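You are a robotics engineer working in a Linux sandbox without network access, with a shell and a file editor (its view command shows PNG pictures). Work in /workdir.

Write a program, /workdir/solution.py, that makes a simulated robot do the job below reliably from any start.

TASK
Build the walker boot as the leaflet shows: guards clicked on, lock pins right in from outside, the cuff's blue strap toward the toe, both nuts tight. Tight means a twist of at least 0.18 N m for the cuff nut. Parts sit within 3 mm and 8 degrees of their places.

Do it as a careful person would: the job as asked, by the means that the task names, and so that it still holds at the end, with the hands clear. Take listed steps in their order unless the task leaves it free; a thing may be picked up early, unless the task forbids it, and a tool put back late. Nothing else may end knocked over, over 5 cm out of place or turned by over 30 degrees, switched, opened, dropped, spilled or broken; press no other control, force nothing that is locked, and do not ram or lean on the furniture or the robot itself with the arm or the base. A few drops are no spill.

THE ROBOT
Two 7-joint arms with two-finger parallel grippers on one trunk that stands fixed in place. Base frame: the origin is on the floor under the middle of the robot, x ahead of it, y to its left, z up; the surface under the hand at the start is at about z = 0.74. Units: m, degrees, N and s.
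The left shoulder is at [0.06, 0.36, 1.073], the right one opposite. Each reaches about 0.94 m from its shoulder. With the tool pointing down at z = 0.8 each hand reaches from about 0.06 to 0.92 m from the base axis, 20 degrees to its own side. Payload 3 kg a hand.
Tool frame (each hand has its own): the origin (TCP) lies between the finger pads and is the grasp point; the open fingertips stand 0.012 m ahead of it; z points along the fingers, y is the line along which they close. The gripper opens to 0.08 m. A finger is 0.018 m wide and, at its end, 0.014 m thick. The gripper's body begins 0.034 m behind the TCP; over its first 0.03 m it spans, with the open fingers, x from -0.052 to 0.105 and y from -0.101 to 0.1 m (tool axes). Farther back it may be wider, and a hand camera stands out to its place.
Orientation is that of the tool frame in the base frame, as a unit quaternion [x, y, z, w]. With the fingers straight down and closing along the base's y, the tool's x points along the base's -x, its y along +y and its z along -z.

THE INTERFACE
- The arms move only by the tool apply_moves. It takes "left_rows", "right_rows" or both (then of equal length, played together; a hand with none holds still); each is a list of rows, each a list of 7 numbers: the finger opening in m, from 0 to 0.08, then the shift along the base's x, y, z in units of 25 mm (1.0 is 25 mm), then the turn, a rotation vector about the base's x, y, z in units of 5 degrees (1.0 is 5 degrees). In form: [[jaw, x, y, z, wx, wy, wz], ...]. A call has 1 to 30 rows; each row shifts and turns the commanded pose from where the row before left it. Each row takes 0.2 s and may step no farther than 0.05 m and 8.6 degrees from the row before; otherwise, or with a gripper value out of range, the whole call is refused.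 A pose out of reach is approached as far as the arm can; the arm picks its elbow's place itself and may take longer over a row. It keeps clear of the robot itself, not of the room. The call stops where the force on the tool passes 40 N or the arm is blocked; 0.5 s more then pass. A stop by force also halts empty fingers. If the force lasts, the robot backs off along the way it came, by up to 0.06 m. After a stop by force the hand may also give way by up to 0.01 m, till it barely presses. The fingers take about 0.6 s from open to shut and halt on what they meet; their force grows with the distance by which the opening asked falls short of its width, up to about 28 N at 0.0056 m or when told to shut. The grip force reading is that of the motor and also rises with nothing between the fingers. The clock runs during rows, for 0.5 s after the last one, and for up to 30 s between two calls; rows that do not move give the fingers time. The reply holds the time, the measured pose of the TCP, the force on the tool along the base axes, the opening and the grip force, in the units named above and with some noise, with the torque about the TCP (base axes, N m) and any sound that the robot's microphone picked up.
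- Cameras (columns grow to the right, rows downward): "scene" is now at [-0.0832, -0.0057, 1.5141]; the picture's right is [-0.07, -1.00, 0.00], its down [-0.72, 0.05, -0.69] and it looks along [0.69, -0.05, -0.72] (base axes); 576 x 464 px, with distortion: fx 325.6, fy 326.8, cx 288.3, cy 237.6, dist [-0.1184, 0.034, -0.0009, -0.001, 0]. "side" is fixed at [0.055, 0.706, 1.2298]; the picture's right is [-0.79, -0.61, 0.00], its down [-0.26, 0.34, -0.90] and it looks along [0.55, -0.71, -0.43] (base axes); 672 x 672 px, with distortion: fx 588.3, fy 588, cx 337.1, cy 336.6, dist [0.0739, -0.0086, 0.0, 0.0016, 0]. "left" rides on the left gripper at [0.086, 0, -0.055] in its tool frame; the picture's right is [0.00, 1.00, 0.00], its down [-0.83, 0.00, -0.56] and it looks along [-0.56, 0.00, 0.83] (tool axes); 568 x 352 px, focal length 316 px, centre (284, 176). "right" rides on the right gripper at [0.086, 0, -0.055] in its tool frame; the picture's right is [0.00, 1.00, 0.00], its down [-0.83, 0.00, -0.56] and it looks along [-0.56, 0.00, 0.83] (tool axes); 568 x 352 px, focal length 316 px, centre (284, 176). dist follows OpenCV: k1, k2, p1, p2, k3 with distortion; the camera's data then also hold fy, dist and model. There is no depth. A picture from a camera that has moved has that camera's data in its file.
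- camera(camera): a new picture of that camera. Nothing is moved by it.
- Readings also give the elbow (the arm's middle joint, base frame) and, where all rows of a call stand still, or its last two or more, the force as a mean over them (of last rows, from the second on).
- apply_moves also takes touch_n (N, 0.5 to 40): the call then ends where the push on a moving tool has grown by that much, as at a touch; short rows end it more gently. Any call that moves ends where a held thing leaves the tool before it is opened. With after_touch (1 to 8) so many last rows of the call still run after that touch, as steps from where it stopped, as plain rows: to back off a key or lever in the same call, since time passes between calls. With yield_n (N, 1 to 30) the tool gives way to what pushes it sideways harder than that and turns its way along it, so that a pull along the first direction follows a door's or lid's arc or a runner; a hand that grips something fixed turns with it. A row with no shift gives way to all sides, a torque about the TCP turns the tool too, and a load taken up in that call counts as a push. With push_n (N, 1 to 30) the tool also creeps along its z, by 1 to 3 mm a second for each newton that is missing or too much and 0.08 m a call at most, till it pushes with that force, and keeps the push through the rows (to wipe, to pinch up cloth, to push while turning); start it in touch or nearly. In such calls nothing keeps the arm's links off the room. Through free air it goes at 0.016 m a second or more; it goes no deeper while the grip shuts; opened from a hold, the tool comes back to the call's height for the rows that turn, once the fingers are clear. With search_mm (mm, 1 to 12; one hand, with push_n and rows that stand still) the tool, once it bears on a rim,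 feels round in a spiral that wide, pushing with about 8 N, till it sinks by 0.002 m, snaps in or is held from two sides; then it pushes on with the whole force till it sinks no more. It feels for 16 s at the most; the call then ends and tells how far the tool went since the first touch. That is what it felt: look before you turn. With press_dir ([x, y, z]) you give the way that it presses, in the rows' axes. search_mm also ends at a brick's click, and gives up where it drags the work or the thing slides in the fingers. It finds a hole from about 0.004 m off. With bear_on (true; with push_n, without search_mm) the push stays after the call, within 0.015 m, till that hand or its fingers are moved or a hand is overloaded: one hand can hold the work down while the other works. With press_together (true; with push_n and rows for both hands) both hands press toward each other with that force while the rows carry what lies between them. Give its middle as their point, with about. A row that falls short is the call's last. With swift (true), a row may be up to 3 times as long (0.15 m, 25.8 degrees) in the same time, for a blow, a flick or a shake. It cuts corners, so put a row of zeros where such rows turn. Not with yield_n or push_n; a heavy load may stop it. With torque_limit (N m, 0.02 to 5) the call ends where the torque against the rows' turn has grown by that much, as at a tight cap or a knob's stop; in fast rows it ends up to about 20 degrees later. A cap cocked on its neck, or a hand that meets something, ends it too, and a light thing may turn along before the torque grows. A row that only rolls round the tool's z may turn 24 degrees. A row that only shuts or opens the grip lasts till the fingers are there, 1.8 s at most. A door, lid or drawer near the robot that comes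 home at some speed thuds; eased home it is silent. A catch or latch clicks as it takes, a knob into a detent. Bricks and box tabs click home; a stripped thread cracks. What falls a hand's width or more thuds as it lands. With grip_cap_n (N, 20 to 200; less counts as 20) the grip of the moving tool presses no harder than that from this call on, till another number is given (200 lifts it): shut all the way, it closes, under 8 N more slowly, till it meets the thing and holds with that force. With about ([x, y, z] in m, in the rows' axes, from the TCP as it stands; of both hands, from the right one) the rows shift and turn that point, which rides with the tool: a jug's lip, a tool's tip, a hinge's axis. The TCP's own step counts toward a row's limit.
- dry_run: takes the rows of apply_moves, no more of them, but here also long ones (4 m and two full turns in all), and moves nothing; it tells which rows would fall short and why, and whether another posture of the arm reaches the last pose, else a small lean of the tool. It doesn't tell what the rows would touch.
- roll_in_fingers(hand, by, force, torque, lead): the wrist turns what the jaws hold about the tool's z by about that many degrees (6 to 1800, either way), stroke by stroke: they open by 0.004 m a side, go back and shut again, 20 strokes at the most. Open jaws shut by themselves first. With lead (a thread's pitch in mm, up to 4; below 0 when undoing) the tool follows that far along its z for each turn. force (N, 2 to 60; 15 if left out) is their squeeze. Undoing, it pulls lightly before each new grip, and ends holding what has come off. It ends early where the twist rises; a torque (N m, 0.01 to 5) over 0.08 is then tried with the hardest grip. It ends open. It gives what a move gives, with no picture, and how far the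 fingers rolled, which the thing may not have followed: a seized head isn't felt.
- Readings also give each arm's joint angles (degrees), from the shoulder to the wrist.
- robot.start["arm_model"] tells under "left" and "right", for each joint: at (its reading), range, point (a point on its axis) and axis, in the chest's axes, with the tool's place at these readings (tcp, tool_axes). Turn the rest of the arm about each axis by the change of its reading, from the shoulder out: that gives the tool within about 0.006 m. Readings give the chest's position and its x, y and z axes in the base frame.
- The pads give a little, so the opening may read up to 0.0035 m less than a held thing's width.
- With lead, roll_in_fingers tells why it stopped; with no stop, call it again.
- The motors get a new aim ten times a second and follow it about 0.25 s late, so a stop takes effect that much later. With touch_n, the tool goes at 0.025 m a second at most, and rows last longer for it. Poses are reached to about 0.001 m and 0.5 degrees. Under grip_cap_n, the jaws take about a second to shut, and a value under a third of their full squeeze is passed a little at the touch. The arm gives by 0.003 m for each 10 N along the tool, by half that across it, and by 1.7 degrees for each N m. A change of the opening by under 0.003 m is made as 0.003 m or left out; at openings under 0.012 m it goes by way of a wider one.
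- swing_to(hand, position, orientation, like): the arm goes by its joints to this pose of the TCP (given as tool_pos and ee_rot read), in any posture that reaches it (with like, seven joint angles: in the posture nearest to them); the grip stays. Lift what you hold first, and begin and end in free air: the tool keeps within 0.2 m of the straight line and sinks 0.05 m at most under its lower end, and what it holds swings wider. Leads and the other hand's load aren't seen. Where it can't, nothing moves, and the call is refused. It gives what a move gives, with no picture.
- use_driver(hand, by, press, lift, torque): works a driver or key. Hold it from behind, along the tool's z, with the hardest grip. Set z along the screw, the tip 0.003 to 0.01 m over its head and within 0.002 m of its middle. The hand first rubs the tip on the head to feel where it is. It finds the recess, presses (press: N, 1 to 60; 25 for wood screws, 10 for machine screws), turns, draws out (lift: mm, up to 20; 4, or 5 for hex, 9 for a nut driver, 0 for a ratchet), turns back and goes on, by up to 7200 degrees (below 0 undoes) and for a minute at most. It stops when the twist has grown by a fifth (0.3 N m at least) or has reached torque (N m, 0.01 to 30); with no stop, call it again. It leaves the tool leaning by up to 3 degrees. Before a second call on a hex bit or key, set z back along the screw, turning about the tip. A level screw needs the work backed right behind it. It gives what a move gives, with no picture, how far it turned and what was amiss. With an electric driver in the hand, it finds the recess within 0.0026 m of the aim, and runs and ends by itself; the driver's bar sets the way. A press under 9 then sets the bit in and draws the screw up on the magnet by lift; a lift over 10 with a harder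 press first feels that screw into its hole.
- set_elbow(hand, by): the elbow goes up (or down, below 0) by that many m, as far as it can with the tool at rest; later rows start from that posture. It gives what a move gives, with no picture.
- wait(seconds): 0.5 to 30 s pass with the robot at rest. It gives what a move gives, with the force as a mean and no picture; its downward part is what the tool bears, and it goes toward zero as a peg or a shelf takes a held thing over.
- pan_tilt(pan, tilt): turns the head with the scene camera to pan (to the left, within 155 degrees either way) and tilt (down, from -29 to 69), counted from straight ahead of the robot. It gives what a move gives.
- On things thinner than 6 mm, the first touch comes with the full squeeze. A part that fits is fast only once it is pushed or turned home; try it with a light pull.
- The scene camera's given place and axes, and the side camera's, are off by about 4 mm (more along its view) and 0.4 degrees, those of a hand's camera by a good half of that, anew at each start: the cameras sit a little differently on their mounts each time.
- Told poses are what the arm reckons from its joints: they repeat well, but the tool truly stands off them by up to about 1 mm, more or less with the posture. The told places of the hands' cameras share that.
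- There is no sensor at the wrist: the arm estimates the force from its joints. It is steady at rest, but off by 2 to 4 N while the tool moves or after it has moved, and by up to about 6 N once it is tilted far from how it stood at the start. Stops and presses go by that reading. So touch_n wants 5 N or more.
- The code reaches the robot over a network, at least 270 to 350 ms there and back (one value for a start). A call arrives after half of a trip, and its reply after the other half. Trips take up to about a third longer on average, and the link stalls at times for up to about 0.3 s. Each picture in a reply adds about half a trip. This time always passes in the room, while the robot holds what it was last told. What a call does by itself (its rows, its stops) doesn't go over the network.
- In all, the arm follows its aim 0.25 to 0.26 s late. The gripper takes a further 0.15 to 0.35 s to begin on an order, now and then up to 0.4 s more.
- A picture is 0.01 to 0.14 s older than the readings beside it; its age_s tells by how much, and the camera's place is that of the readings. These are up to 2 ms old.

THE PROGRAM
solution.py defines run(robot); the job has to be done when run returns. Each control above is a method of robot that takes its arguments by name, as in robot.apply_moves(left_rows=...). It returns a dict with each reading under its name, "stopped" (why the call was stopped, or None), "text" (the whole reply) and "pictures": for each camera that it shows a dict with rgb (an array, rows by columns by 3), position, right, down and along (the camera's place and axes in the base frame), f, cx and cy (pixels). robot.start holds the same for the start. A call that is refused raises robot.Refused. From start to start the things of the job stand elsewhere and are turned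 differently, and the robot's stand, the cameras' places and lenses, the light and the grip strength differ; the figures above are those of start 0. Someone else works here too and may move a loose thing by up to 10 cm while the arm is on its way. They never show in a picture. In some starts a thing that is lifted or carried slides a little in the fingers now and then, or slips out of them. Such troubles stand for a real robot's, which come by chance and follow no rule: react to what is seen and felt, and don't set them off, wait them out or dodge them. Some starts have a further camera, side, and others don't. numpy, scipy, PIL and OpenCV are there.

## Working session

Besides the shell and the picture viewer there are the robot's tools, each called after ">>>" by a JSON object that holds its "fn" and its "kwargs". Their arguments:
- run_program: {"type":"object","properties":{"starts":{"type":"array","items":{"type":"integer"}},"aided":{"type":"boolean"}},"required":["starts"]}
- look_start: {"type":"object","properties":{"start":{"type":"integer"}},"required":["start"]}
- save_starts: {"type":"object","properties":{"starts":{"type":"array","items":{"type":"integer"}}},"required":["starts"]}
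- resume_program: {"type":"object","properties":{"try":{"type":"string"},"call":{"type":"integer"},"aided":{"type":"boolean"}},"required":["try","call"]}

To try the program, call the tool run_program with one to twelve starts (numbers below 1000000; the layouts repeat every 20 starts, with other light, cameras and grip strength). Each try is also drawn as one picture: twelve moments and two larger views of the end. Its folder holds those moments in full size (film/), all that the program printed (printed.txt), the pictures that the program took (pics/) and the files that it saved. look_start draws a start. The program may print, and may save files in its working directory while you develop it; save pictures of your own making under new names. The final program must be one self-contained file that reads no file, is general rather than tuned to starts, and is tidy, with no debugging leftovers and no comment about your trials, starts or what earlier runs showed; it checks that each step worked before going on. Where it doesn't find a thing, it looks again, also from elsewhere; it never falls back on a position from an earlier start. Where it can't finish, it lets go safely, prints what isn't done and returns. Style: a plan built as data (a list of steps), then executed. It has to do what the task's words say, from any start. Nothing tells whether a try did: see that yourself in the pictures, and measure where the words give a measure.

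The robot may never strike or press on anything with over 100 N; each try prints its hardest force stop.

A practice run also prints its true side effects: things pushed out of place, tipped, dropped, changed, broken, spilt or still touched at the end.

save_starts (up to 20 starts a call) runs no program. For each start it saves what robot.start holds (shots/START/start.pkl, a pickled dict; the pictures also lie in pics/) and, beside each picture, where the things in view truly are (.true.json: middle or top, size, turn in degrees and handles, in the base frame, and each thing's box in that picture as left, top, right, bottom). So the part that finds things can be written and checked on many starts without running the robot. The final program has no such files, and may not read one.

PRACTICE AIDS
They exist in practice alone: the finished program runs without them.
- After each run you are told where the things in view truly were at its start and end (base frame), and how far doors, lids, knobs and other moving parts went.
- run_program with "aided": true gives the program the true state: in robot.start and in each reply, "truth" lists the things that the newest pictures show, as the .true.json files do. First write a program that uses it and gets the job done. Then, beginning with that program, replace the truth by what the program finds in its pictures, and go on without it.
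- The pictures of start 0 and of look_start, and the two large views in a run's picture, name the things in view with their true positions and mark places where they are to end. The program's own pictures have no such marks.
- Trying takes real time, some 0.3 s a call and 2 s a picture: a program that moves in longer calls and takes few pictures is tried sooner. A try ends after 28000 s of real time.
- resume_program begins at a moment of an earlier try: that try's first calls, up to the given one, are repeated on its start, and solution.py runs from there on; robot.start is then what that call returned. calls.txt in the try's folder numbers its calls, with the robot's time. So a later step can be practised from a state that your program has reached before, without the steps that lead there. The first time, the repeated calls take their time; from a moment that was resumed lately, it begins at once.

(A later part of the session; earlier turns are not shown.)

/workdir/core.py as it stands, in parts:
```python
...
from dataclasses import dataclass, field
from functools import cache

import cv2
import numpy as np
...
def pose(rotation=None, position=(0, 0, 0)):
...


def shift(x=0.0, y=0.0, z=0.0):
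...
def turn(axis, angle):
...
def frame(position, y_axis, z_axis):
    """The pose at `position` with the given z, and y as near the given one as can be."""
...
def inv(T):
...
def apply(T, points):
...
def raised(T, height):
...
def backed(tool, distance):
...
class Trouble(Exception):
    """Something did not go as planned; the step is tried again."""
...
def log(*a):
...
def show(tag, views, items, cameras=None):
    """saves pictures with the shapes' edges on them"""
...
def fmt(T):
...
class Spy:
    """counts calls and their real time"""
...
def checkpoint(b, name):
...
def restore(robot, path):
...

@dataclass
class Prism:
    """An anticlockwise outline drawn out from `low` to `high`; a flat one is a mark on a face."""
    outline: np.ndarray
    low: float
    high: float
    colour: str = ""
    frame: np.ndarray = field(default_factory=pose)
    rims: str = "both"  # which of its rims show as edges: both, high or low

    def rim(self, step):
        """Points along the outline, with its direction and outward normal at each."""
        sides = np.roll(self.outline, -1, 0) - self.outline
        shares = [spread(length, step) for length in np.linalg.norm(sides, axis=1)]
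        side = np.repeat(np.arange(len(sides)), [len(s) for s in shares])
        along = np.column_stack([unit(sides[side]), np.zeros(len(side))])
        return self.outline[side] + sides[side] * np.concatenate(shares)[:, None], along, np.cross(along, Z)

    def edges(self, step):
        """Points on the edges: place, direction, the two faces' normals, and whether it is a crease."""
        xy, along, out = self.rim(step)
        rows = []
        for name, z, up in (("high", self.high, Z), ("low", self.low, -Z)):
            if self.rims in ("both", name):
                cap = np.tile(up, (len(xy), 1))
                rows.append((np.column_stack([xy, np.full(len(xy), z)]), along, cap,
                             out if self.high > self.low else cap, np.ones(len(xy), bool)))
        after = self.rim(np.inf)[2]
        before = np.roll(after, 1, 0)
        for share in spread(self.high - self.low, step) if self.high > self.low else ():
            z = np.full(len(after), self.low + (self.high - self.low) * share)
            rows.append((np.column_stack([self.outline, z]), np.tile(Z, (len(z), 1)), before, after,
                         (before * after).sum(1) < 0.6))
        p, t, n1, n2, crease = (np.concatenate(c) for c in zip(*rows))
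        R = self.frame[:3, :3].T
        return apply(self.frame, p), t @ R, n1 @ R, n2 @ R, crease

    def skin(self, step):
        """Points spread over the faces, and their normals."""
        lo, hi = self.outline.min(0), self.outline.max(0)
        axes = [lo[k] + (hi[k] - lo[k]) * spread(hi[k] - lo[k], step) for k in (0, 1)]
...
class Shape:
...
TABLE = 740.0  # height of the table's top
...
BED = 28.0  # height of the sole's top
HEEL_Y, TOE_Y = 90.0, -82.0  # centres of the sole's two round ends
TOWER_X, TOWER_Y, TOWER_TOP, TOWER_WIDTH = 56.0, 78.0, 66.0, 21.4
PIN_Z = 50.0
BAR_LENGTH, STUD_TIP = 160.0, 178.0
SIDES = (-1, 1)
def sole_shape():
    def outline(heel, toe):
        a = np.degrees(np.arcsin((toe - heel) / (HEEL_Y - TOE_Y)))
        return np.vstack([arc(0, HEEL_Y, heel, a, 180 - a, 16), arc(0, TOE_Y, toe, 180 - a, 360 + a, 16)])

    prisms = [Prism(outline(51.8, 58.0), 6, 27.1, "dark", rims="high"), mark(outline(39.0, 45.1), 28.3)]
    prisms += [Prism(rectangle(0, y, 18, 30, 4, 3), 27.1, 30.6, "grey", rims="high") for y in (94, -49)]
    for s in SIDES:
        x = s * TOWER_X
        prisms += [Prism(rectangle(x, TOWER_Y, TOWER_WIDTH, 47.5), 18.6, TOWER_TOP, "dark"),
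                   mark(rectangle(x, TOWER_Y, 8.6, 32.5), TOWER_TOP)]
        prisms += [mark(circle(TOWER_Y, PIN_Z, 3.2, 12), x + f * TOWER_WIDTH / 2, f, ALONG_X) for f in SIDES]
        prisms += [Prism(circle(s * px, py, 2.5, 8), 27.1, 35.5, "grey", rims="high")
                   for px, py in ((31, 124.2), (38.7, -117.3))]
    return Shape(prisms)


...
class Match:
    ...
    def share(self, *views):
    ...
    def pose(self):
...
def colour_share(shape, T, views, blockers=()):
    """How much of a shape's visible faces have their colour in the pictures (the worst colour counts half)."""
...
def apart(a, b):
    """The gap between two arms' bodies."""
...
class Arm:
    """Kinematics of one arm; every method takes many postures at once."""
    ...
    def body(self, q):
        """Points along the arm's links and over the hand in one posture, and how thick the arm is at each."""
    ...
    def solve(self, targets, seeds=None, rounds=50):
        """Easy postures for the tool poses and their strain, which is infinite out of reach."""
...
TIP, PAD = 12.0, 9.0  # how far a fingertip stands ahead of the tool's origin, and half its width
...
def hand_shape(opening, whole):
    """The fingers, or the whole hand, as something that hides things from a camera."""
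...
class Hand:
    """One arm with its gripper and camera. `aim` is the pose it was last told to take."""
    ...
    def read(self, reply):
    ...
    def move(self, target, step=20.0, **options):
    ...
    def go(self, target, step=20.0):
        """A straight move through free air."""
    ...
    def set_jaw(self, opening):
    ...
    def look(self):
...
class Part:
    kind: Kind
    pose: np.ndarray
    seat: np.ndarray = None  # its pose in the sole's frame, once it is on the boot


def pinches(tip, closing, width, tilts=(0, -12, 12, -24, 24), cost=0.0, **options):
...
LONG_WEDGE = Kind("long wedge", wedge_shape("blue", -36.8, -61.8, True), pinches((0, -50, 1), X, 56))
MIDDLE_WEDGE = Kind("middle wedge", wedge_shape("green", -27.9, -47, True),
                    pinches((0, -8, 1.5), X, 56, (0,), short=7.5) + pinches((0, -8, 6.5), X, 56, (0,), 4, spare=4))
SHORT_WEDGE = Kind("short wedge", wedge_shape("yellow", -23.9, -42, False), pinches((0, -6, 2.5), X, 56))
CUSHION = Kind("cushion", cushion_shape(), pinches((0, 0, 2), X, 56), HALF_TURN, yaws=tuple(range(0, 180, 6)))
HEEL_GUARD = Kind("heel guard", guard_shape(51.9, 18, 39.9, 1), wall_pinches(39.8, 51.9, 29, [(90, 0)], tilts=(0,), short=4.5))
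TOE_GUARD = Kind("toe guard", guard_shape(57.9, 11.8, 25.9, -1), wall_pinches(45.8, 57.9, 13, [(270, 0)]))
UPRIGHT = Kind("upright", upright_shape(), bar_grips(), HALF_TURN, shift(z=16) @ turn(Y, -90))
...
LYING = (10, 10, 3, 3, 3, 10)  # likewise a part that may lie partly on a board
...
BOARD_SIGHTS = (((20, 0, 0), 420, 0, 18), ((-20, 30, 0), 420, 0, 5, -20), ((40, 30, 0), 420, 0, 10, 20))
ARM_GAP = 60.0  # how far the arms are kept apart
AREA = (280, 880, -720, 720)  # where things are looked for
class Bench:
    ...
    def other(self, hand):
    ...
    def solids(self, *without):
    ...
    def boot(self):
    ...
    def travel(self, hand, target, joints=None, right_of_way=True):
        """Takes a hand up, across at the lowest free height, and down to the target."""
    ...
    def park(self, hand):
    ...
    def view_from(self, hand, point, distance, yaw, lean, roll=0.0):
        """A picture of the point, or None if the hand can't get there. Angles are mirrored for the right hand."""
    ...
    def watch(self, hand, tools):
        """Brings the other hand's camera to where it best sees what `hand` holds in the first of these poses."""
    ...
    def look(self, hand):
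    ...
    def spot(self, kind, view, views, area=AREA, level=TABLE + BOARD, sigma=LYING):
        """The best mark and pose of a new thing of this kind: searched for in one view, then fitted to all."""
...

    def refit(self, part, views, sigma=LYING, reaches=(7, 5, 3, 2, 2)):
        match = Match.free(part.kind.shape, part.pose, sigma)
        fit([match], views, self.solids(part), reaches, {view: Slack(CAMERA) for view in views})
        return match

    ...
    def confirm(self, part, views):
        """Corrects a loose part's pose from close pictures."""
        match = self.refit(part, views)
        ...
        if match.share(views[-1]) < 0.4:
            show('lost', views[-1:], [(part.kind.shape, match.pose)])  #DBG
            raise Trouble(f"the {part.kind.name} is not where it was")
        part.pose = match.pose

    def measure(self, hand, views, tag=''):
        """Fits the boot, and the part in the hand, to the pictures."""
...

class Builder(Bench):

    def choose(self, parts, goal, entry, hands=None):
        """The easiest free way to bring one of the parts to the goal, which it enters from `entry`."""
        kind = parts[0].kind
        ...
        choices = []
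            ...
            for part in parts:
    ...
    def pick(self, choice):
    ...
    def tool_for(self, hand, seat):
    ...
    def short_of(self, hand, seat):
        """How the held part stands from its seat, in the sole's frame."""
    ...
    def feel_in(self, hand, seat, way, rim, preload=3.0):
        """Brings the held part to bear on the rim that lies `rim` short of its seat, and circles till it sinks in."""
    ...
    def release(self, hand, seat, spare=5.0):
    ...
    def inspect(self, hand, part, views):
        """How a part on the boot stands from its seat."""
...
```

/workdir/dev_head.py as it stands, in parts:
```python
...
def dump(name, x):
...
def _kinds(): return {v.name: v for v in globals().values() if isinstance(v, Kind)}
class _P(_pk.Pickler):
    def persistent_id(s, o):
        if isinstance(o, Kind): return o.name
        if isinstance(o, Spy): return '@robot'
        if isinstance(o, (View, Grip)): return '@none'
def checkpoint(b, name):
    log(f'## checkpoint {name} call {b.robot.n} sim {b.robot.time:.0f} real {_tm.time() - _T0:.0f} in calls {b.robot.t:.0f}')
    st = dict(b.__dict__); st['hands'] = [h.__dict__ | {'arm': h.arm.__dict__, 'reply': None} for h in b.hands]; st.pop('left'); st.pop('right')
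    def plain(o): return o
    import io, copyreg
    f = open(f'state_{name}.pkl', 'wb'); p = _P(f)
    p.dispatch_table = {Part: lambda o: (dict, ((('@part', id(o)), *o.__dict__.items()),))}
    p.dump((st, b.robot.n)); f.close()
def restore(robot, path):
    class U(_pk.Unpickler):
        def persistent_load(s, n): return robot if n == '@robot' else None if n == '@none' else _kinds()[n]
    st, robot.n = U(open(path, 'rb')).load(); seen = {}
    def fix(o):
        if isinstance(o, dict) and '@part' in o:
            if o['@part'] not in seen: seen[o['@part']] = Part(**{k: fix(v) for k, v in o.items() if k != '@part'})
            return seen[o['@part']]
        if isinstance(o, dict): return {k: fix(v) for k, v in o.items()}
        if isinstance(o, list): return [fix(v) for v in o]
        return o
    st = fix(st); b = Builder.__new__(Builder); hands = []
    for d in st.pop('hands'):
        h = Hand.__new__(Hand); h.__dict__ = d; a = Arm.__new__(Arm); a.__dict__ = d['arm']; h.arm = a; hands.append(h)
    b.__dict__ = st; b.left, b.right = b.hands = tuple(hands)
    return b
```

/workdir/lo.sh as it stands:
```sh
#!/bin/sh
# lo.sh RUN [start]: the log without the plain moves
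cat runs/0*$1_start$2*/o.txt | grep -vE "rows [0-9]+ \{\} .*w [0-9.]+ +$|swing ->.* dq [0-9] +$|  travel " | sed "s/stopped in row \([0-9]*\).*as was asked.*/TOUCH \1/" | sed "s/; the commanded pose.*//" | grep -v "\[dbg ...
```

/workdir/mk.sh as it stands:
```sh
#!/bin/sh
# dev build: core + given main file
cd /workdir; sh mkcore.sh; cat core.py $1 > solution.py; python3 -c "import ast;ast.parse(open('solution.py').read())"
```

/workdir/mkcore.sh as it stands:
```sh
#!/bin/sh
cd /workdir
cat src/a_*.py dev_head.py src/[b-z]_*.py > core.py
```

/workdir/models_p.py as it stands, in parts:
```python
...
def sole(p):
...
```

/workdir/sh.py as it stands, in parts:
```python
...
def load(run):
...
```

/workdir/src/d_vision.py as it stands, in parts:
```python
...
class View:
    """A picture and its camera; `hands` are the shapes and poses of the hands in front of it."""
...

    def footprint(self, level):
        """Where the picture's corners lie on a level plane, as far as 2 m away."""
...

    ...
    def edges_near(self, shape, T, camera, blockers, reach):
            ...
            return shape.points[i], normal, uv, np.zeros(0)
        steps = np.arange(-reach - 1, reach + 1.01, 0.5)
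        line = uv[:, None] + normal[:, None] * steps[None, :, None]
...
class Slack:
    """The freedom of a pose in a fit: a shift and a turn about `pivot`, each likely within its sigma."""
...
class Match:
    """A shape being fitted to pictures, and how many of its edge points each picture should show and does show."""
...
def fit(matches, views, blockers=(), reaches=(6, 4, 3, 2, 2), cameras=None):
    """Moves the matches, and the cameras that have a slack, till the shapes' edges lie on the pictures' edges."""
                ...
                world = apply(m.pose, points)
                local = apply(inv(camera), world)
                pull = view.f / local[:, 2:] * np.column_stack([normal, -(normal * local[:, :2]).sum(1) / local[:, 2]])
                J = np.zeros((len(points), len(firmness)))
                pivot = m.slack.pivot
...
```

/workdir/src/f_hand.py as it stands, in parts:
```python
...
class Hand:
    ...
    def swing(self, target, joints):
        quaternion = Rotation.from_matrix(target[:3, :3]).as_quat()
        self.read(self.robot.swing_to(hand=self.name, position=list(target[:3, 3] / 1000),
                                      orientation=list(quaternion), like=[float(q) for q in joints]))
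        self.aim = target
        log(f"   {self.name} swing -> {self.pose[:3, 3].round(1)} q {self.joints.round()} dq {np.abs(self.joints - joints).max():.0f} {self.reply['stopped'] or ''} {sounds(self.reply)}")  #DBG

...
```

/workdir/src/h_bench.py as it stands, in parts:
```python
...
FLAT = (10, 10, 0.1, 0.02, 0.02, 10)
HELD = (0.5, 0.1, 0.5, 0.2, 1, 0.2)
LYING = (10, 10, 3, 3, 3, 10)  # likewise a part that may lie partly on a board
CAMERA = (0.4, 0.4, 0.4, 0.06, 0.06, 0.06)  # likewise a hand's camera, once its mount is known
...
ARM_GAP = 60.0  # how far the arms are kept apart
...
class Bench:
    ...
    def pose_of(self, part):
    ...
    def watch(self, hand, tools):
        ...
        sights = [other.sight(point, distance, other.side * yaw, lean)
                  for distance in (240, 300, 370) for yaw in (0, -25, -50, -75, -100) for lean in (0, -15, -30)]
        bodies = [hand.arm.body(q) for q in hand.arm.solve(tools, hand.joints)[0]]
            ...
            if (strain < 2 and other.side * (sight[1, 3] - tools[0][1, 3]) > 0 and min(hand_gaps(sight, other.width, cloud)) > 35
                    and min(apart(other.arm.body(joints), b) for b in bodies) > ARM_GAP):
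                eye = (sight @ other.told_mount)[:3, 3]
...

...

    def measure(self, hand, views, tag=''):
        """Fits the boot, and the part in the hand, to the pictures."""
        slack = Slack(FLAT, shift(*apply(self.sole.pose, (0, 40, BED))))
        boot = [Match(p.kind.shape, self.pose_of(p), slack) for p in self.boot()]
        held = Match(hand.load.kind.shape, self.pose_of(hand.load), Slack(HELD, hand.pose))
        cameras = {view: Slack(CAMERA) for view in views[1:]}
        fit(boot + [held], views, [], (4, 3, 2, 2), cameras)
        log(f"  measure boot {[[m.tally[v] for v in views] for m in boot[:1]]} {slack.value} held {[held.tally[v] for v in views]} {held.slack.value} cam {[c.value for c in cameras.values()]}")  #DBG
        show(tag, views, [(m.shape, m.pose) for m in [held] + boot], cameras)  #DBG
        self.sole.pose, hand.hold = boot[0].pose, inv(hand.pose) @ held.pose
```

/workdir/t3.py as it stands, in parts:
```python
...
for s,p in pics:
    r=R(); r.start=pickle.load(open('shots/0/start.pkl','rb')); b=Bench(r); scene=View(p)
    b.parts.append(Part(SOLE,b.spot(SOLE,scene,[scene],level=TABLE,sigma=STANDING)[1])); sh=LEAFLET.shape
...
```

```bash
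cd /workdir; python3 - <<'E'
p='src/h_bench.py'; s=open(p).read()
s=s.replace('''    def refit(self, part''','''    def sweep(self, around):
        """Pictures of the table around a place, and then of all of it, each with the hand that took it."""
        places = [around[:2]] * 2 + sorted(SWEEP, key=lambda place: np.linalg.norm(place - around[:2]))
        for k, place in enumerate(places):
            sights = ((330, 0, 10), (330, -30, 0), (380, 0, -12))
            for hand in sorted((h for h in self.hands if not h.load), key=lambda h: -h.side * place[1]):
                view = next(filter(None, (self.view_from(hand, np.r_[place, TABLE], *s) for s in sights[k == 1:])), None)
                if view:
                    yield hand, view
                    break

    def examine(self, hand, kind, T):
        """The mark and the pose of a thing as seen from close by."""
        sights = ((210, 0, 5), (230, -50, 0), (230, 35, 0), (260, 0, -15), (260, -70, -10), (300, 0, 15))
        point = apply(T, kind.shape.middle)
        views = list(islice(filter(None, (self.view_from(hand, point, *s) for s in sights)), 2))
        if not views:
            return 0.0, T
        match = self.refit(Part(kind, T), views, LYING, (12, 8, 5, 3, 2, 2))
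        mark = match.share() * np.sqrt(colour_share(kind.shape, match.pose, views, self.solids()))
        log(f"  examine {kind.name} {mark:.2f} {fmt(match.pose)}")  #DBG
        show('examine', views, [(kind.shape, match.pose)])  #DBG
        return mark, match.pose

    def find(self, part):
        """Looks for a part that is not where it was."""
        self.parts.remove(part)
        try:
            for hand, view in self.sweep(part.pose[:3, 3]):
                mark, T = self.spot(part.kind, view, [view])
                if mark > 0.35:
                    mark, T = self.examine(hand, part.kind, T)
                    if mark > 0.55:
                        part.pose, part.lost = T, False
                        return
            raise Trouble(f"the {part.kind.name} is nowhere to be seen")
        finally:
            self.parts.append(part)

    def refit(self, part''')
s=s.replace("ARM_GAP = 60.0","SWEEP = [(x, y) for x in (430, 620, 780) for y in (-540, -270, 0, 270, 540)]\nARM_GAP = 60.0")
s=s.replace('''            raise Trouble(f"the {part.kind.name} is not where it was")''','''            part.lost = True
            raise Trouble(f"the {part.kind.name} is not where it was")''')
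open(p,'w').write(s)
p='src/a_base.py'; s=open(p).read()
s=s.replace("from functools import cache\n","from functools import cache\nfrom itertools import islice\n")
open(p,'w').write(s)
p='src/g_parts.py'; s=open(p).read()
s=s.replace("once it is on the boot\n","once it is on the boot\n    lost: bool = False  # whether it has to be looked for\n")
open(p,'w').write(s)
p='src/i_build.py'; s=open(p).read()
s=s.replace('''class Builder(Bench):
''','''@dataclass
class Step:
    """One part to put on the boot. `way` leads out of its seat; it begins to engage at `rim` and waits at `hover`."""
    name: str
    kind: Kind
    seat: np.ndarray
    method: object
    rim: float
    hover: float
    way: np.ndarray = field(default_factory=lambda: Z)


class Builder(Bench):

    def do(self, step):
        for attempt in range(4):
            try:
                hand, seat = self.fetch(step)
                self.present(hand, step, seat)
                step.method(self, hand, step, seat)
                return True
            except Trouble as trouble:
                log('!! TROUBLE', trouble)  #DBG
                if 'not where' not in str(trouble): raise  #DBG
        return False

    def fetch(self, step):
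        parts = [p for p in self.parts if p.kind is step.kind and p.seat is None]
        for part in parts:
            if part.lost:
                self.find(part)
        choice = self.choose(parts, self.sole.pose @ step.seat, self.sole.pose[:3, :3] @ step.way * step.hover)
        self.pick(choice)
        return choice.hand, step.seat @ choice.twin

    def present(self, hand, step, seat):
        hover = self.tool_for(hand, shift(*step.way * step.hover) @ seat)
        self.travel(hand, hover)
        self.watch(hand, [hover, self.tool_for(hand, seat)])
        self.measure(hand, self.both_views(hand), 'hover')

    def both_views(self, hand):
        return [self.look(hand), self.look(self.other(hand))]

    def step_back(self, hand):
        hand.jaw = 80.0
        hand.go(backed(hand.aim, 40))

    def push(self, hand, target, force):
        """Presses toward the target, till the push has grown by that force."""
        hand.move(target, 1.2, touch_n=force)

    def lay(self, hand, step, seat):
        part = hand.load
        if hand.grip.short:
            hand.go(self.tool_for(hand, raised(seat, 15)), 8)
            hand.go(self.tool_for(hand, raised(seat, hand.grip.short)), 2)
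        else:
            self.feel_in(hand, seat, step.way, step.rim, 3.5)
        self.release(hand, seat, 3)
        self.step_back(hand)
        self.inspect(hand, part, self.both_views(hand))

    def click_on(self, hand, step, seat):
        part = hand.load
        self.feel_in(hand, seat, step.way, step.rim, 3.5)
        self.release(hand, seat, 3)
        self.step_back(hand)
        self.inspect(hand, part, self.both_views(hand))
        x, y = PEGS[int(seat[1, 3] < 0)]
        top = BED + part.kind.shape.points[:, 2].max()
        hand.set_jaw(2 * x - 14.4)
        tools = [self.sole.pose @ frame((0, y, top + TIP), side * X, -Z) for side in SIDES]
        postures, strains = hand.arm.solve(tools)
        tool = tools[strains.argmin()]
        self.travel(hand, raised(tool, 20), postures[strains.argmin()])
        hand.go(raised(tool, 9), 6)
        self.push(hand, raised(tool, -14), 28)
        log('  above', (hand.pose - tool)[2, 3].round(1))  #DBG
        hand.go(raised(tool, 20), 6)
        self.step_back(hand)
        self.inspect(hand, part, self.both_views(hand))

    def slot_in(self, hand, step, seat):
        part = hand.load
        self.feel_in(hand, seat, step.way, step.rim, 3.5)
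        hand.move(self.tool_for(hand, raised(seat, 4)), 3, touch_n=20)
        log('   short', self.short_of(hand, seat))  #DBG
        self.push(hand, self.tool_for(hand, raised(seat, -5)), 12)
        log('   short', self.short_of(hand, seat))  #DBG
        self.release(hand, seat, 10)
        self.step_back(hand)
        self.inspect(hand, part, self.both_views(hand))
''')
open(p,'w').write(s)
p='src/c_models.py'; s=open(p).read()
s=s.replace("PIN_Z = 50.0\n","PEGS = ((31, 124.2), (38.7, -117.3))  # one of each pair, at the heel and at the toe\nPIN_Z = 50.0\n")
s=s.replace('''"grey", rims="high")
                   for px, py in ((31, 124.2), (38.7, -117.3))]''','''"grey", rims="high") for px, py in PEGS]''')
open(p,'w').write(s)
E
cat > src/j_plan.py <<'E'
# ---------------------------------------------------------------- the plan

PLAN = [
    Step("long wedge", LONG_WEDGE, shift(0, 94, BED), Builder.lay, 3.5, 35),
    Step("cushion", CUSHION, shift(0, -49, BED), Builder.lay, 3.5, 35),
    Step("middle wedge", MIDDLE_WEDGE, shift(0, 94, BED + 11), Builder.lay, 3.5, 35),
    Step("short wedge", SHORT_WEDGE, shift(0, 94, BED + 22), Builder.lay, 3.5, 30),
    Step("heel guard", HEEL_GUARD, shift(0, HEEL_Y, BED), Builder.click_on, 8, 25),
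    Step("toe guard", TOE_GUARD, shift(0, TOE_Y, BED), Builder.click_on, 8, 25),
    *(Step("upright", UPRIGHT, shift(side * TOWER_X, TOWER_Y, BED), Builder.slot_in, 38, 52) for side in SIDES),
]
E
cat > m3.py <<'E'


def run(robot):
    robot = Spy(robot)
    b = restore(robot, '/workdir/runs/018_start0/state_3.pkl')
    for k, step in list(enumerate(PLAN))[3:]:
        checkpoint(b, k)
        log('==', step.name)
        b.do(step)
    checkpoint(b, k + 1)
    for h in b.hands: b.park(h)
E
sh mk.sh m3.py; python3 -c "
exec(open('core.py').read())
print(turn(Z,-75)[:3,0], turn(Z,-75)[:3,1])"
```

```text
[ 0.26 -0.97  0.  ] [0.97 0.26 0.  ]
```

>>> {"fn": "resume_program", "kwargs": {"try": "018_start0", "call": 138}}

```text
start 0: the program crashed; ended at 335 s after 51 calls; force stops 0; side effects: wb heel is still touched; picture: runs/019_start0/film.png
truly, at the start (base frame, m): boot sole middle [0.627, -0.055, 0.773], turned -75.0 degrees; long heel wedge middle [0.518, -0.408, 0.755], turned -106.0 degrees; middle heel wedge middle [0.529, -0.51, 0.755], turned 53.0 degrees; short heel wedge middle [0.548, -0.313, 0.753], turned -88.0 degrees; forefoot cushion middle [0.68, -0.307, 0.753], turned -88.0 degrees; calf cuff middle [0.675, 0.314, 0.77], turned -96.0 degrees; boot upright middle [0.498, 0.316, 0.764], turned -33.0 degrees; lock pin middle [0.484, 0.176, 0.757], turned -96.0 degrees; boot upright middle [0.566, 0.309, 0.764], turned -33.0 degrees; lock pin middle [0.552, 0.17, 0.757], turned -96.0 degrees; toe guard middle [0.722, -0.446, 0.761], turned -88.0 degrees; heel guard middle [0.645, -0.448, 0.768], turned -88.0 degrees; cuff nut middle [0.636, 0.191, 0.757], turned 174.0 degrees; cuff nut middle [0.69, 0.185, 0.757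], turned 174.0 degrees; boot left board middle [0.598, 0.27, 0.75], turned -96.0 degrees; boot right board middle [0.618, -0.401, 0.744], turned -88.0 degrees
truly, at the end (base frame, m): boot sole middle [0.629, -0.055, 0.773], turned -75.0 degrees; long heel wedge middle [0.704, -0.035, 0.775], turned -75.0 degrees; middle heel wedge middle [0.712, -0.033, 0.786], turned -75.0 degrees; short heel wedge middle [0.714, -0.032, 0.795], turned -75.0 degrees; forefoot cushion middle [0.581, -0.068, 0.773], turned -75.0 degrees; calf cuff middle [0.675, 0.314, 0.77], turned -96.0 degrees; boot upright middle [0.498, 0.316, 0.764], turned -33.0 degrees; lock pin middle [0.484, 0.176, 0.757], turned -96.0 degrees; boot upright middle [0.566, 0.309, 0.764], turned -33.0 degrees; lock pin middle [0.552, 0.17, 0.757], turned -96.0 degrees; toe guard middle [0.722, -0.446, 0.761], turned -88.0 degrees; heel guard middle [0.749, -0.024, 0.848], turned -74.0 degrees; cuff nut middle [0.636, 0.191, 0.757], turned 174.0 degrees; cuff nut middle [0.69, 0.185, 0.757], turned 174.0 degrees; boot leaflet middle [0.958, -0.042, 0.873], turned -95.0 degrees; boot left board middle [0.598, 0.27, 0.75], turned -96.0 degrees
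Traceback (most recent call last):
  File "solution.py", line 1469, in run
    b.do(step)
    ~~~~^^^^^^
  File "solution.py", line 1268, in do
    self.present(hand, step, seat)
    ~~~~~~~~~~~~^^^^^^^^^^^^^^^^^^
  File "solution.py", line 1287, in present
    self.travel(hand, hover)
    ~~~~~~~~~~~^^^^^^^^^^^^^
  File "solution.py", line 1054, in travel
    hand.swing(across[-1], arm.solve(across[-1:], joints)[0][0])
    ~~~~~~~~~~^^^^^^^^^^^^^^^^^^^^^^^^^^^^^^^^^^^^^^^^^^^^^^^^^^
  File "solution.py", line 863, in swing
    self.read(self.robot.swing_to(hand=self.name, position=list(target[:3, 3] / 1000),
              ~~~~~~~~~~~~~~~~~~~^^^^^^^^^^^^^^^^^^^^^^^^^^^^^^^^^^^^^^^^^^^^^^^^^^^^^
  File "solution.py", line 144, in g
    try: r = f(**k)
             ~^^^^^
Refused: it found no way there; nothing moved
```

```bash
cd /workdir; sh lo.sh 19
```

```text
## checkpoint 3 call 138 sim 0 real 50 in calls 0
== short wedge
  choose short wedge: right grip 0 twin [0. 0. 0.] cost 0.66 of 10 q [  5.  27.   0. 137.  -3.  16.   6.] [26. 52.  1. 79. -1. 49. 12.]
  confirm short wedge [0.93] (554.2,-313.3,747.0) yaw -88.6 tilt 0.8 moved [1.5 0.4]
  confirm short wedge [0.93, 0.05] (554.2,-313.1,746.9) yaw -88.6 tilt 0.8 moved [0.2 0.1]
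!! TROUBLE the short wedge is not where it was
     short wedge search 0.89 share 0.87 mark 0.86 (547.7,-373.8,747.3) yaw -84.2 tilt 1.4
     short wedge search 0.61 share 0.36 mark 0.29 (524.5,-375.6,749.3) yaw -88.0 tilt 3.6
     short wedge search 0.60 share 0.47 mark 0.45 (548.2,-374.6,746.2) yaw -75.2 tilt 0.3
  examine short wedge 0.92 (548.3,-372.9,746.8) yaw -84.0 tilt 0.9
  choose short wedge: right grip 0 twin [0. 0. 0.] cost 0.66 of 8 q [ -2.  27.   0. 138.   3.  15. -10.] [26. 52.  1. 79. -1. 49. 12.]
  confirm short wedge [0.93] (548.1,-373.3,747.3) yaw -84.3 tilt 0.1 moved [0.7 0.9]
  confirm short wedge [0.93, 0.93] (547.8,-373.2,747.9) yaw -84.3 tilt 0.2 moved [0.7 0.1]
   right rows 5 {'touch_n': 12} -> [ 542.  -373.7  761.7] off [ 0.1  0.1 -0.7] F [ 2.8 -2.1  0.3] w 68.0  
  measure boot [[(365, 336), (647, 587)]] [-0.61 -0.07 -0.13  0.    0.01 -0.07] held [(142, 103), (140, 115)] [ 1.08 -0.19 -0.73  0.27  0.13 -0.08] cam [array([-0.41, -0.27, -0.24,  0.02, -0.09, -0.01
   right rows 7 {'touch_n': 20} -> [713.7 -32.5 804.6] off [-0.  -0.2  0.5] F [ 2.  -1.8  1.4] w 55.4  
   short [ 0.16 -0.04  0.46]
  inspect short wedge off [ 0.17 -0.09  0.5  -1.56 -0.57 -0.31] share 0.90 sole 0.88 [ 0.39  0.05 -0.    0.    0.    0.05]
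## checkpoint 4 call 177 sim 309 real 113 in calls 60
== heel guard
  choose heel guard: right grip 0 twin [0. 0. 0.] cost 0.83 of 2 q [  -7.   35.   -1.  115.    1.   29. -101.] [ 25.  63.   2.  59.  -2.  59. -78.]
  confirm heel guard [0.9] (611.2,-449.2,748.7) yaw -88.4 tilt 0.0 moved [0.2 1.1]
  confirm heel guard [0.9, 0.92] (611.2,-449.0,748.6) yaw -88.4 tilt 0.0 moved [0.2 0.1]
   right rows 6 {'touch_n': 12} -> [ 657.  -448.   790.3] off [-0.  -0.3  0.7] F [ 1.7 -2.  -1.1] w 23.8  
```

```bash
cd /workdir; tail -7 runs/019_start0/o.txt | cut -c1-160; python3 - <<'E'
p='src/f_hand.py'; s=open(p).read()
s=s.replace('''        quaternion = Rotation.from_matrix(target[:3, :3]).as_quat()
        self.read(self.robot.swing_to(hand=self.name, position=list(target[:3, 3] / 1000),
                                      orientation=list(quaternion), like=[float(q) for q in joints]))
        self.aim = target
''','''        """Settles the arm into a posture, if the robot finds a way to."""
        quaternion = Rotation.from_matrix(target[:3, :3]).as_quat()
        try:
            self.read(self.robot.swing_to(hand=self.name, position=list(target[:3, 3] / 1000),
                                          orientation=list(quaternion), like=[float(q) for q in joints]))
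        except self.robot.Refused:
            log('   SWING REFUSED', self.joints, joints.round())  #DBG
            return
        self.aim = target
''')
open(p,'w').write(s)
E
sed -i 's/018_start0.state_3/019_start0\/state_4/; s/\[3:\]/[4:]/' m3.py; sh mk.sh m3.py
```

```text
   right rows 4 {} -> [ 656.4 -448.4  830. ] off [-0.6 -0.5  0.3] F [-0.57 -0.42 -0.62] w 23.8  
   right rows 2 {} -> [ 656.5 -447.3  809.9] off [-0.5  0.4  0.3] F [ 2.8  0.4 -2.2] w 23.8  
   right rows 6 {'touch_n': 12} -> [ 657.  -448.   790.3] off [-0.  -0.3  0.7] F [ 1.7 -2.  -1.1] w 23.8  
   right rows 4 {} -> [ 656.9 -448.   790.3] off [-0.1 -0.3  0.7] F [ 1.76 -2.09 -1.13] w 12.5  
   right rows 4 {} -> [ 656.7 -448.1  819.8] off [-0.3 -0.4  0.2] F [ 2.5 -2.1 -2.3] w 12.3  
  travel right h 130 rows 20 to [759. -20. 834.]
   right rows 20 {} -> [759.6 -21.  870.8] off [ 0.3 -0.6  0.8] F [ 0.8 -2.2 -0.9] w 12.3  
```

>>> {"fn": "resume_program", "kwargs": {"try": "019_start0", "call": 177}}

```text
start 0: the program crashed; ended at 368 s after 26 calls; force stops 0; side effects: wb heel is still touched; picture: runs/020_start0/film.png
truly, at the start (base frame, m): boot sole middle [0.627, -0.055, 0.773], turned -75.0 degrees; long heel wedge middle [0.518, -0.408, 0.755], turned -106.0 degrees; middle heel wedge middle [0.529, -0.51, 0.755], turned 53.0 degrees; short heel wedge middle [0.548, -0.313, 0.753], turned -88.0 degrees; forefoot cushion middle [0.68, -0.307, 0.753], turned -88.0 degrees; calf cuff middle [0.675, 0.314, 0.77], turned -96.0 degrees; boot upright middle [0.498, 0.316, 0.764], turned -33.0 degrees; lock pin middle [0.484, 0.176, 0.757], turned -96.0 degrees; boot upright middle [0.566, 0.309, 0.764], turned -33.0 degrees; lock pin middle [0.552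, 0.17, 0.757], turned -96.0 degrees; toe guard middle [0.722, -0.446, 0.761], turned -88.0 degrees; heel guard middle [0.645, -0.448, 0.768], turned -88.0 degrees; cuff nut middle [0.636, 0.191, 0.757], turned 174.0 degrees; cuff nut middle [0.69, 0.185, 0.757], turned 174.0 degrees; boot left board middle [0.598, 0.27, 0.75], turned -96.0 degrees; boot right board middle [0.618, -0.401, 0.744], turned -88.0 degrees
truly, at the end (base frame, m): boot sole middle [0.629, -0.055, 0.773], turned -75.0 degrees; long heel wedge middle [0.704, -0.035, 0.775], turned -76.0 degrees; middle heel wedge middle [0.711, -0.033, 0.786], turned -77.0 degrees; short heel wedge middle [0.713, -0.033, 0.795], turned -79.0 degrees; forefoot cushion middle [0.581, -0.068, 0.773], turned -75.0 degrees; calf cuff middle [0.675, 0.314, 0.77], turned -96.0 degrees; boot upright middle [0.498, 0.316, 0.764], turned -33.0 degrees; lock pin middle [0.484, 0.176, 0.757], turned -96.0 degrees; boot upright middle [0.566, 0.309, 0.764], turned -33.0 degrees; lock pin middle [0.552, 0.17, 0.757], turned -96.0 degrees; toe guard middle [0.722, -0.446, 0.761], turned -88.0 degrees; heel guard middle [0.748, -0.027, 0.795], turned -75.0 degrees; cuff nut middle [0.636, 0.191, 0.757], turned 174.0 degrees; cuff nut middle [0.69, 0.185, 0.757], turned 174.0 degrees; boot leaflet middle [0.958, -0.042, 0.873], turned -95.0 degrees; boot left board middle [0.598, 0.27, 0.75], turned -96.0 degrees
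Traceback (most recent call last):
  File "solution.py", line 1474, in run
    b.do(step)
    ~~~~^^^^^^
  File "solution.py", line 1274, in do
    step.method(self, hand, step, seat)
    ~~~~~~~~~~~^^^^^^^^^^^^^^^^^^^^^^^^
  File "solution.py", line 1321, in click_on
    self.release(hand, seat, 3)
    ~~~~~~~~~~~~^^^^^^^^^^^^^^^
  File "solution.py", line 1432, in release
    hand.go(backed(hand.aim, 15), 5)
    ~~~~~~~^^^^^^^^^^^^^^^^^^^^^^^^^
  File "solution.py", line 859, in go
    raise Trouble(f"the {self.name} hand was stopped: {stop}")
<run_path>.Trouble: the right hand was stopped: it ended off its aim
```

```bash
cd /workdir; sh lo.sh 20
```

```text
## checkpoint 4 call 177 sim 0 real 61 in calls 0
== heel guard
  choose heel guard: right grip 0 twin [0. 0. 0.] cost 0.83 of 2 q [  -7.   35.   -1.  115.    1.   29. -101.] [ 25.  63.   2.  59.  -2.  59. -78.]
  confirm heel guard [0.92] (610.9,-449.2,748.7) yaw -88.3 tilt 0.1 moved [0.2 1.2]
  confirm heel guard [0.91, 0.91] (611.2,-449.0,748.7) yaw -88.3 tilt 0.0 moved [0.3 0.1]
   right rows 5 {'touch_n': 12} -> [ 656.8 -447.9  789.9] off [-0.2 -0.3  0.2] F [ 2.9 -2.3 -1. ] w 23.8  
   SWING REFUSED [ 21.3  57.1   7.7  60.   -7.4  63.2 -75.9] [ 25.  57.   2.  60.  -1.  63. -78.]
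  measure boot [[(337, 265), (568, 480)]] [ 0.39  0.16  0.14 -0.    0.   -0.17] held [(102, 14), (149, 88)] [-1.48 -0.    1.94  0.12  0.58 -0.34] cam [array([-0.16,  0.19, -0.33, -0.02, -0.05,  0.08])
   right rows 7 {'touch_n': 20} -> [760.6 -22.6 822. ] off [ 0.4 -0.7  6.1] F [-1.8 -0.9  6.7] w 12.1  
   TEXT  [ 21.1  62.    7.8  58.3  -7.5  60.4 -76.1]
   short [ 1.15  0.13 10.71]
   short [ 0.84  1.45 10.16]
   short [0.74 1.91 9.93]
   TEXT  [ 21.   62.    8.   58.4  -7.5  59.8 -76.2]
   short [0.61 2.1  9.86]
   TEXT  [ 20.9  61.7   8.   59.1  -7.6  59.1 -76.2]
   short [0.55 2.02 9.72]
   short [0.58 2.18 7.59]
   TEXT  [ 20.4  60.9   8.1  61.7  -7.8  57.9 -76.2]
!! TROUBLE the right hand was stopped: it ended off its aim
```

```bash
cd /workdir; tail -24 runs/020_start0/o.txt | cut -c1-170; ls runs/020_start0/dbg runs/020_start0/film; python3 mont.py v/a.png 2 0.6 runs/020_start0/dbg/001.jpg runs/020_start0/dbg/002.jpg
```

```text
   left swing -> [647.2  97.8 937. ] q [ 17.  19.   9. 122.  40.  15. -62.] dq 2  
  measure boot [[(337, 265), (568, 480)]] [ 0.39  0.16  0.14 -0.    0.   -0.17] held [(102, 14), (149, 88)] [-1.48 -0.    1.94  0.12  0.58 -0.34] cam [array([-0.16,  0.19
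   [dbg 1 hover]
   [dbg 2 hover]
   right rows 2 {} -> [760.1 -22.9 822.8] off [-0.1 -1.  -0.6] F [ 1.4 -0.3 -2.5] w 12.1  
   right rows 7 {'touch_n': 20} -> [760.6 -22.6 822. ] off [ 0.4 -0.7  6.1] F [-1.8 -0.9  6.7] w 12.1  
   TEXT  [ 21.1  62.    7.8  58.3  -7.5  60.4 -76.1]
   short [ 1.15  0.13 10.71]
   right rows 10 {} -> [761.7 -22.1 821.6] off [1.4 0.4 5.7] F [-0.3 -4.  16. ] w 12.1  
   short [ 0.84  1.45 10.16]
   right rows 13 {} -> [762.  -21.9 821.5] off [1.6 1.1 5.6] F [ 1.5 -2.1 15.1] w 12.1  
   short [0.74 1.91 9.93]
   right rows 16 {} -> [762.1 -21.8 821.5] off [1.5 1.7 5.6] F [ 0.8 -1.1 14.6] w 12.1  
   TEXT  [ 21.   62.    8.   58.4  -7.5  59.8 -76.2]
   short [0.61 2.1  9.86]
   right rows 19 {} -> [761.9 -21.9 821.5] off [1.2 2.1 5.6] F [ 2.5  1.8 24.1] w 12.2  
   TEXT  [ 20.9  61.7   8.   59.1  -7.6  59.1 -76.2]
   short [0.55 2.02 9.72]
   right rows 22 {} -> [761.6 -22.2 819.9] off [0.8 2.2 4. ] F [ 3.   5.3 26.4] w 12.6  
   short [0.58 2.18 7.59]
   right rows 4 {} -> [762.2 -22.3 819.4] off [1.4 2.1 3.5] F [-0.4  -0.82 -0.79] w 15.6  
   right rows 3 {} -> [757.2 -28.3 813.6] off [ -3.7  -3.7 -17.3] F [ 1.1  0.  -0.6] w 15.6  
   TEXT  [ 20.4  60.9   8.1  61.7  -7.8  57.9 -76.2]
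!! TROUBLE the right hand was stopped: it ended off its aim
runs/020_start0/dbg:
000.jpg
001.jpg
002.jpg

runs/020_start0/film:
00_248s.png
01_262s.png
02_262s.png
03_276s.png
04_291s.png
05_308s.png
06_308s.png
07_325s.png
08_344s.png
09_364s.png
10_364s.png
11_368s.png
```

View /workdir/v/a.png

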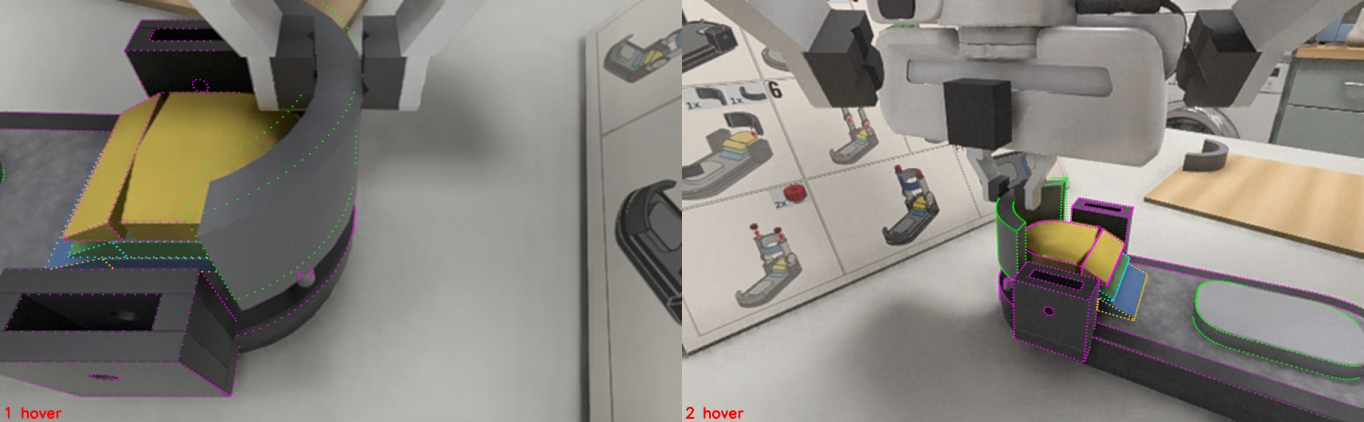

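```bash
cd /workdir; cat > t6.py <<'E'
import pickle
exec(open('core.py').read())
st=pickle.load(open('shots/0/start.pkl','rb'))
class R: start=st
L,Rr=Hand(R,'left',1),Hand(R,'right',-1)
def rep(ql,qr):
    a,b=L.arm.body(ql),Rr.arm.body(qr)
    d=np.linalg.norm(a[0][:,None]-b[0],axis=2); n=40
    print('apart',apart(a,b).round(), 'link-link',d[:n,:n].min().round(),'Lhand-Rlink',d[n:,:n].min().round(),'Llink-Rhand',d[:n,n:].min().round(),'hand-hand',d[n:,n:].min().round())
rep([21.1, 7.4, 8.5, 137.1, -8.4, 12.9, -1.6],[25.3, 49.3, 1.8, 80.3, -1.8, 50.6, 12.6])
rep([17,19,9,122,40,15,-62],[21,62,8,58.4,-7.5,59.8,-76.2])
rep([17,19,9,122,40,15,-62],[20.4,60.9,8.1,61.7,-7.8,57.9,-76.2])
E
python3 t6.py; grep -n "left swing" runs/019_start0/o.txt | tail -2; grep -n "travel\|swing" runs/020_start0/o.txt
```

```text
apart 51.0 link-link 197.0 Lhand-Rlink 123.0 Llink-Rhand 168.0 hand-hand 98.0
apart 64.0 link-link 208.0 Lhand-Rlink 144.0 Llink-Rhand 149.0 hand-hand 86.0
apart 69.0 link-link 213.0 Lhand-Rlink 151.0 Llink-Rhand 154.0 hand-hand 93.0
46:   left swing -> [ 609.7   93.  1039.8] q [ 14.   7.  11. 119.   8.  41. -31.] dq 8  
4:  travel right h 40 rows 24 to [ 629. -448.  890.]
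6:   right swing -> [ 629.4 -448.7  889.5] q [  -9.   19.    0.  122.    0.   37. -100.] dq 1  
16:  travel right h 130 rows 20 to [759. -20. 834.]
20:  travel left h 40 rows 8 to [648.  98. 937.]
22:   left swing -> [647.2  97.8 937. ] q [ 17.  19.   9. 122.  40.  15. -62.] dq 2  
```

View /workdir/runs/020_start0/film/09_364s.png

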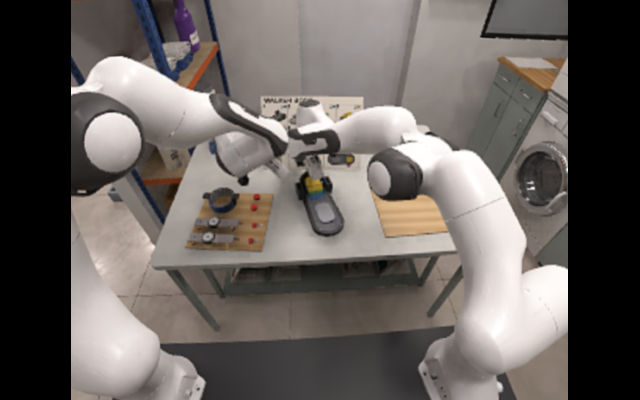

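```bash
cd /workdir; python3 - <<'E'
p='src/d_vision.py'; s=open(p).read()
s=s.replace('''    def footprint(self''','''    def coarseness(self, local):
        """How many pixels count as one: close by, a shape's own errors outweigh the picture's."""
        return np.maximum(1, 0.6 * self.f / local[:, 2])

    def footprint(self''')
s=s.replace('''        steps = np.arange(-reach - 1''','''        reach = round(reach * np.median(self.coarseness(local)))
        steps = np.arange(-reach - 1''')
s=s.replace('''                local = apply(inv(camera), world)
                pull =''','''                local = apply(inv(camera), world)
                normal = normal / view.coarseness(local)[:, None]
                pull =''')
open(p,'w').write(s)
p='src/h_bench.py'; s=open(p).read()
i=s.index("    def measure(")
s=s[:i]+'''    def measure(self, hand, views, tag=''):
        """Fits the boot, and the part in the hand, to the pictures; the part may have slid in the fingers."""
        record(self, tag, hand.name, views)  #DBG
        shape, T = hand.load.kind.shape, self.pose_of(hand.load)
        slack = Slack(FLAT, shift(*apply(self.sole.pose, (0, 40, BED))))
        boot = [Match(p.kind.shape, self.pose_of(p), slack) for p in self.boot()]
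        cameras = {view: Slack(CAMERA) for view in views[1:]}
        fit(boot, views, [(shape, T)], (8, 5, 3, 2), cameras)
        blockers = [(m.shape, m.pose) for m in boot]
        pads = hand.pose @ shift(z=TIP / 2)
        fall = pads[:3, :3].T @ -Z * [1, 0, 1]
        trials = []
        for drop, swing in SLIDES:
            trials.append(Match(shape, T, Slack(HELD, pads, np.r_[fall * drop, 0, swing, 0])))
            fit(trials[-1:], views, blockers, (7, 4, 2))
            log('     trial', drop, swing, trials[-1].slack.value, [round(trials[-1].share(v), 2) for v in views])  #DBG
            if min(trials[-1].share(view) for view in views) > 0.62:
                break
        held = max(trials, key=Match.share)
        fit(boot + [held], views, [], (2, 2), cameras)
        log(f"  measure boot {[round(boot[0].share(v), 2) for v in views]} {slack.value[[0, 1, 5]]} held {[round(held.share(v), 2) for v in views]} {held.slack.value} n {len(trials)}")  #DBG
        show(tag, views, [(m.shape, m.pose) for m in [held] + boot], cameras)  #DBG
        self.sole.pose, hand.hold = boot[0].pose, inv(hand.pose) @ held.pose
'''
s=s.replace("HELD = (0.5, 0.1, 0.5, 0.2, 1, 0.2)","HELD = (2, 0.2, 2, 0.4, 4, 0.4)\nSLIDES = [(drop, swing) for drop in (0, 5, 10) for swing in (0, -6, 6, -13, 13)]")
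s=s.replace("ARM_GAP = 60.0","ARM_GAP = 100.0").replace("for b in bodies) > ARM_GAP):","for b in bodies) > ARM_GAP + 10):")
s=s.replace("for distance in (240, 300, 370)","for distance in (240, 290, 340, 400)")
open(p,'w').write(s)
p='dev_head.py'; s=open(p).read()
i=s.index("class _P(")
s=s[:i]+'''class _P(_pk.Pickler):
    def persistent_id(s, o):
        if isinstance(o, Kind): return o.name
        if isinstance(o, Spy): return '@robot'
        if isinstance(o, Grip): return next((('@grip', k.name, k.grips.index(o)) for k in _kinds().values() if o in k.grips), '@none')
def _save(b, path, extra):
    st = dict(b.__dict__); st['hands'] = [h.__dict__ | {'arm': h.arm.__dict__, 'reply': None} for h in b.hands]; st.pop('left'); st.pop('right')
    st['_extra'] = extra
    f = open(path, 'wb'); p = _P(f)
    def view(v):
        hands = [(round(2 * (sh.prisms[0].outline[0, 0] + 1)), len(sh.prisms) > 2, T) for sh, T in v.hands]
        return dict, ((('@view', 1), *{k: x for k, x in v.__dict__.items() if k not in ('image', '_likeness', 'hands')}.items(), ('hands', hands)),)
    p.dispatch_table = {Part: lambda o: (dict, ((('@part', id(o)), *o.__dict__.items()),)), View: view}
    p.dump((st, getattr(b.robot, 'n', 0))); f.close()
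def checkpoint(b, name):
    log(f'## checkpoint {name} call {b.robot.n} sim {b.robot.time:.0f} real {_tm.time() - _T0:.0f} in calls {b.robot.t:.0f}')
    _save(b, f'state_{name}.pkl', None)
def record(b, tag, *extra):
    if isinstance(b.robot, Spy):
        _os.makedirs('rec', exist_ok=True); _save(b, f'rec/{len(_SHOTS):03d}_{tag}.pkl', list(extra))
def restore(robot, path):
    class U(_pk.Unpickler):
        def persistent_load(s, n): return robot if n == '@robot' else None if n == '@none' else _kinds()[n[1]].grips[n[2]] if isinstance(n, tuple) else _kinds()[n]
    st, robot.n = U(open(path, 'rb')).load(); seen = {}
    def fix(o):
        if isinstance(o, dict) and '@part' in o:
            if o['@part'] not in seen: seen[o['@part']] = Part(**{k: fix(v) for k, v in o.items() if k != '@part'})
            return seen[o['@part']]
        if isinstance(o, dict) and '@view' in o:
            v = View.__new__(View); v.__dict__ = dict(o); v._likeness = {}; v.hands = [(hand_shape(w, whole), T) for w, whole, T in o['hands']]
            v.image = cv2.GaussianBlur(np.sqrt(v.rgb.astype(np.float32) * 128), (0, 0), 0.55)
            return v
        if isinstance(o, dict): return {k: fix(v) for k, v in o.items()}
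        if isinstance(o, list): return [fix(v) for v in o]
        return o
    st = fix(st); b = Builder.__new__(Builder); b.__dict__ = {}; hands = []
    for d in st.pop('hands'):
        h = Hand.__new__(Hand); h.__dict__ = d; a = Arm.__new__(Arm); a.__dict__ = d['arm']; h.arm = a; hands.append(h)
    b.__dict__ = st; b.left, b.right = b.hands = tuple(hands)
    return b

'''
open(p,'w').write(s)
E
sed -i 's/ | grep -v "\\\[dbg"/ | grep -v "\\[dbg\\|     trial\\| search "/' lo.sh; cat lo.sh; sh mk.sh m3.py
```

```text
#!/bin/sh
# lo.sh RUN [start]: the log without the plain moves
cat runs/0*$1_start$2*/o.txt | grep -vE "rows [0-9]+ \{\} .*w [0-9.]+ +$|swing ->.* dq [0-9] +$|  travel " | sed "s/stopped in row \([0-9]*\).*as was asked.*/TOUCH \1/" | sed "s/; the commanded pose.*//" | grep -v "\[dbg\|     trial\| search " | cut -c1-${W:-200}
```

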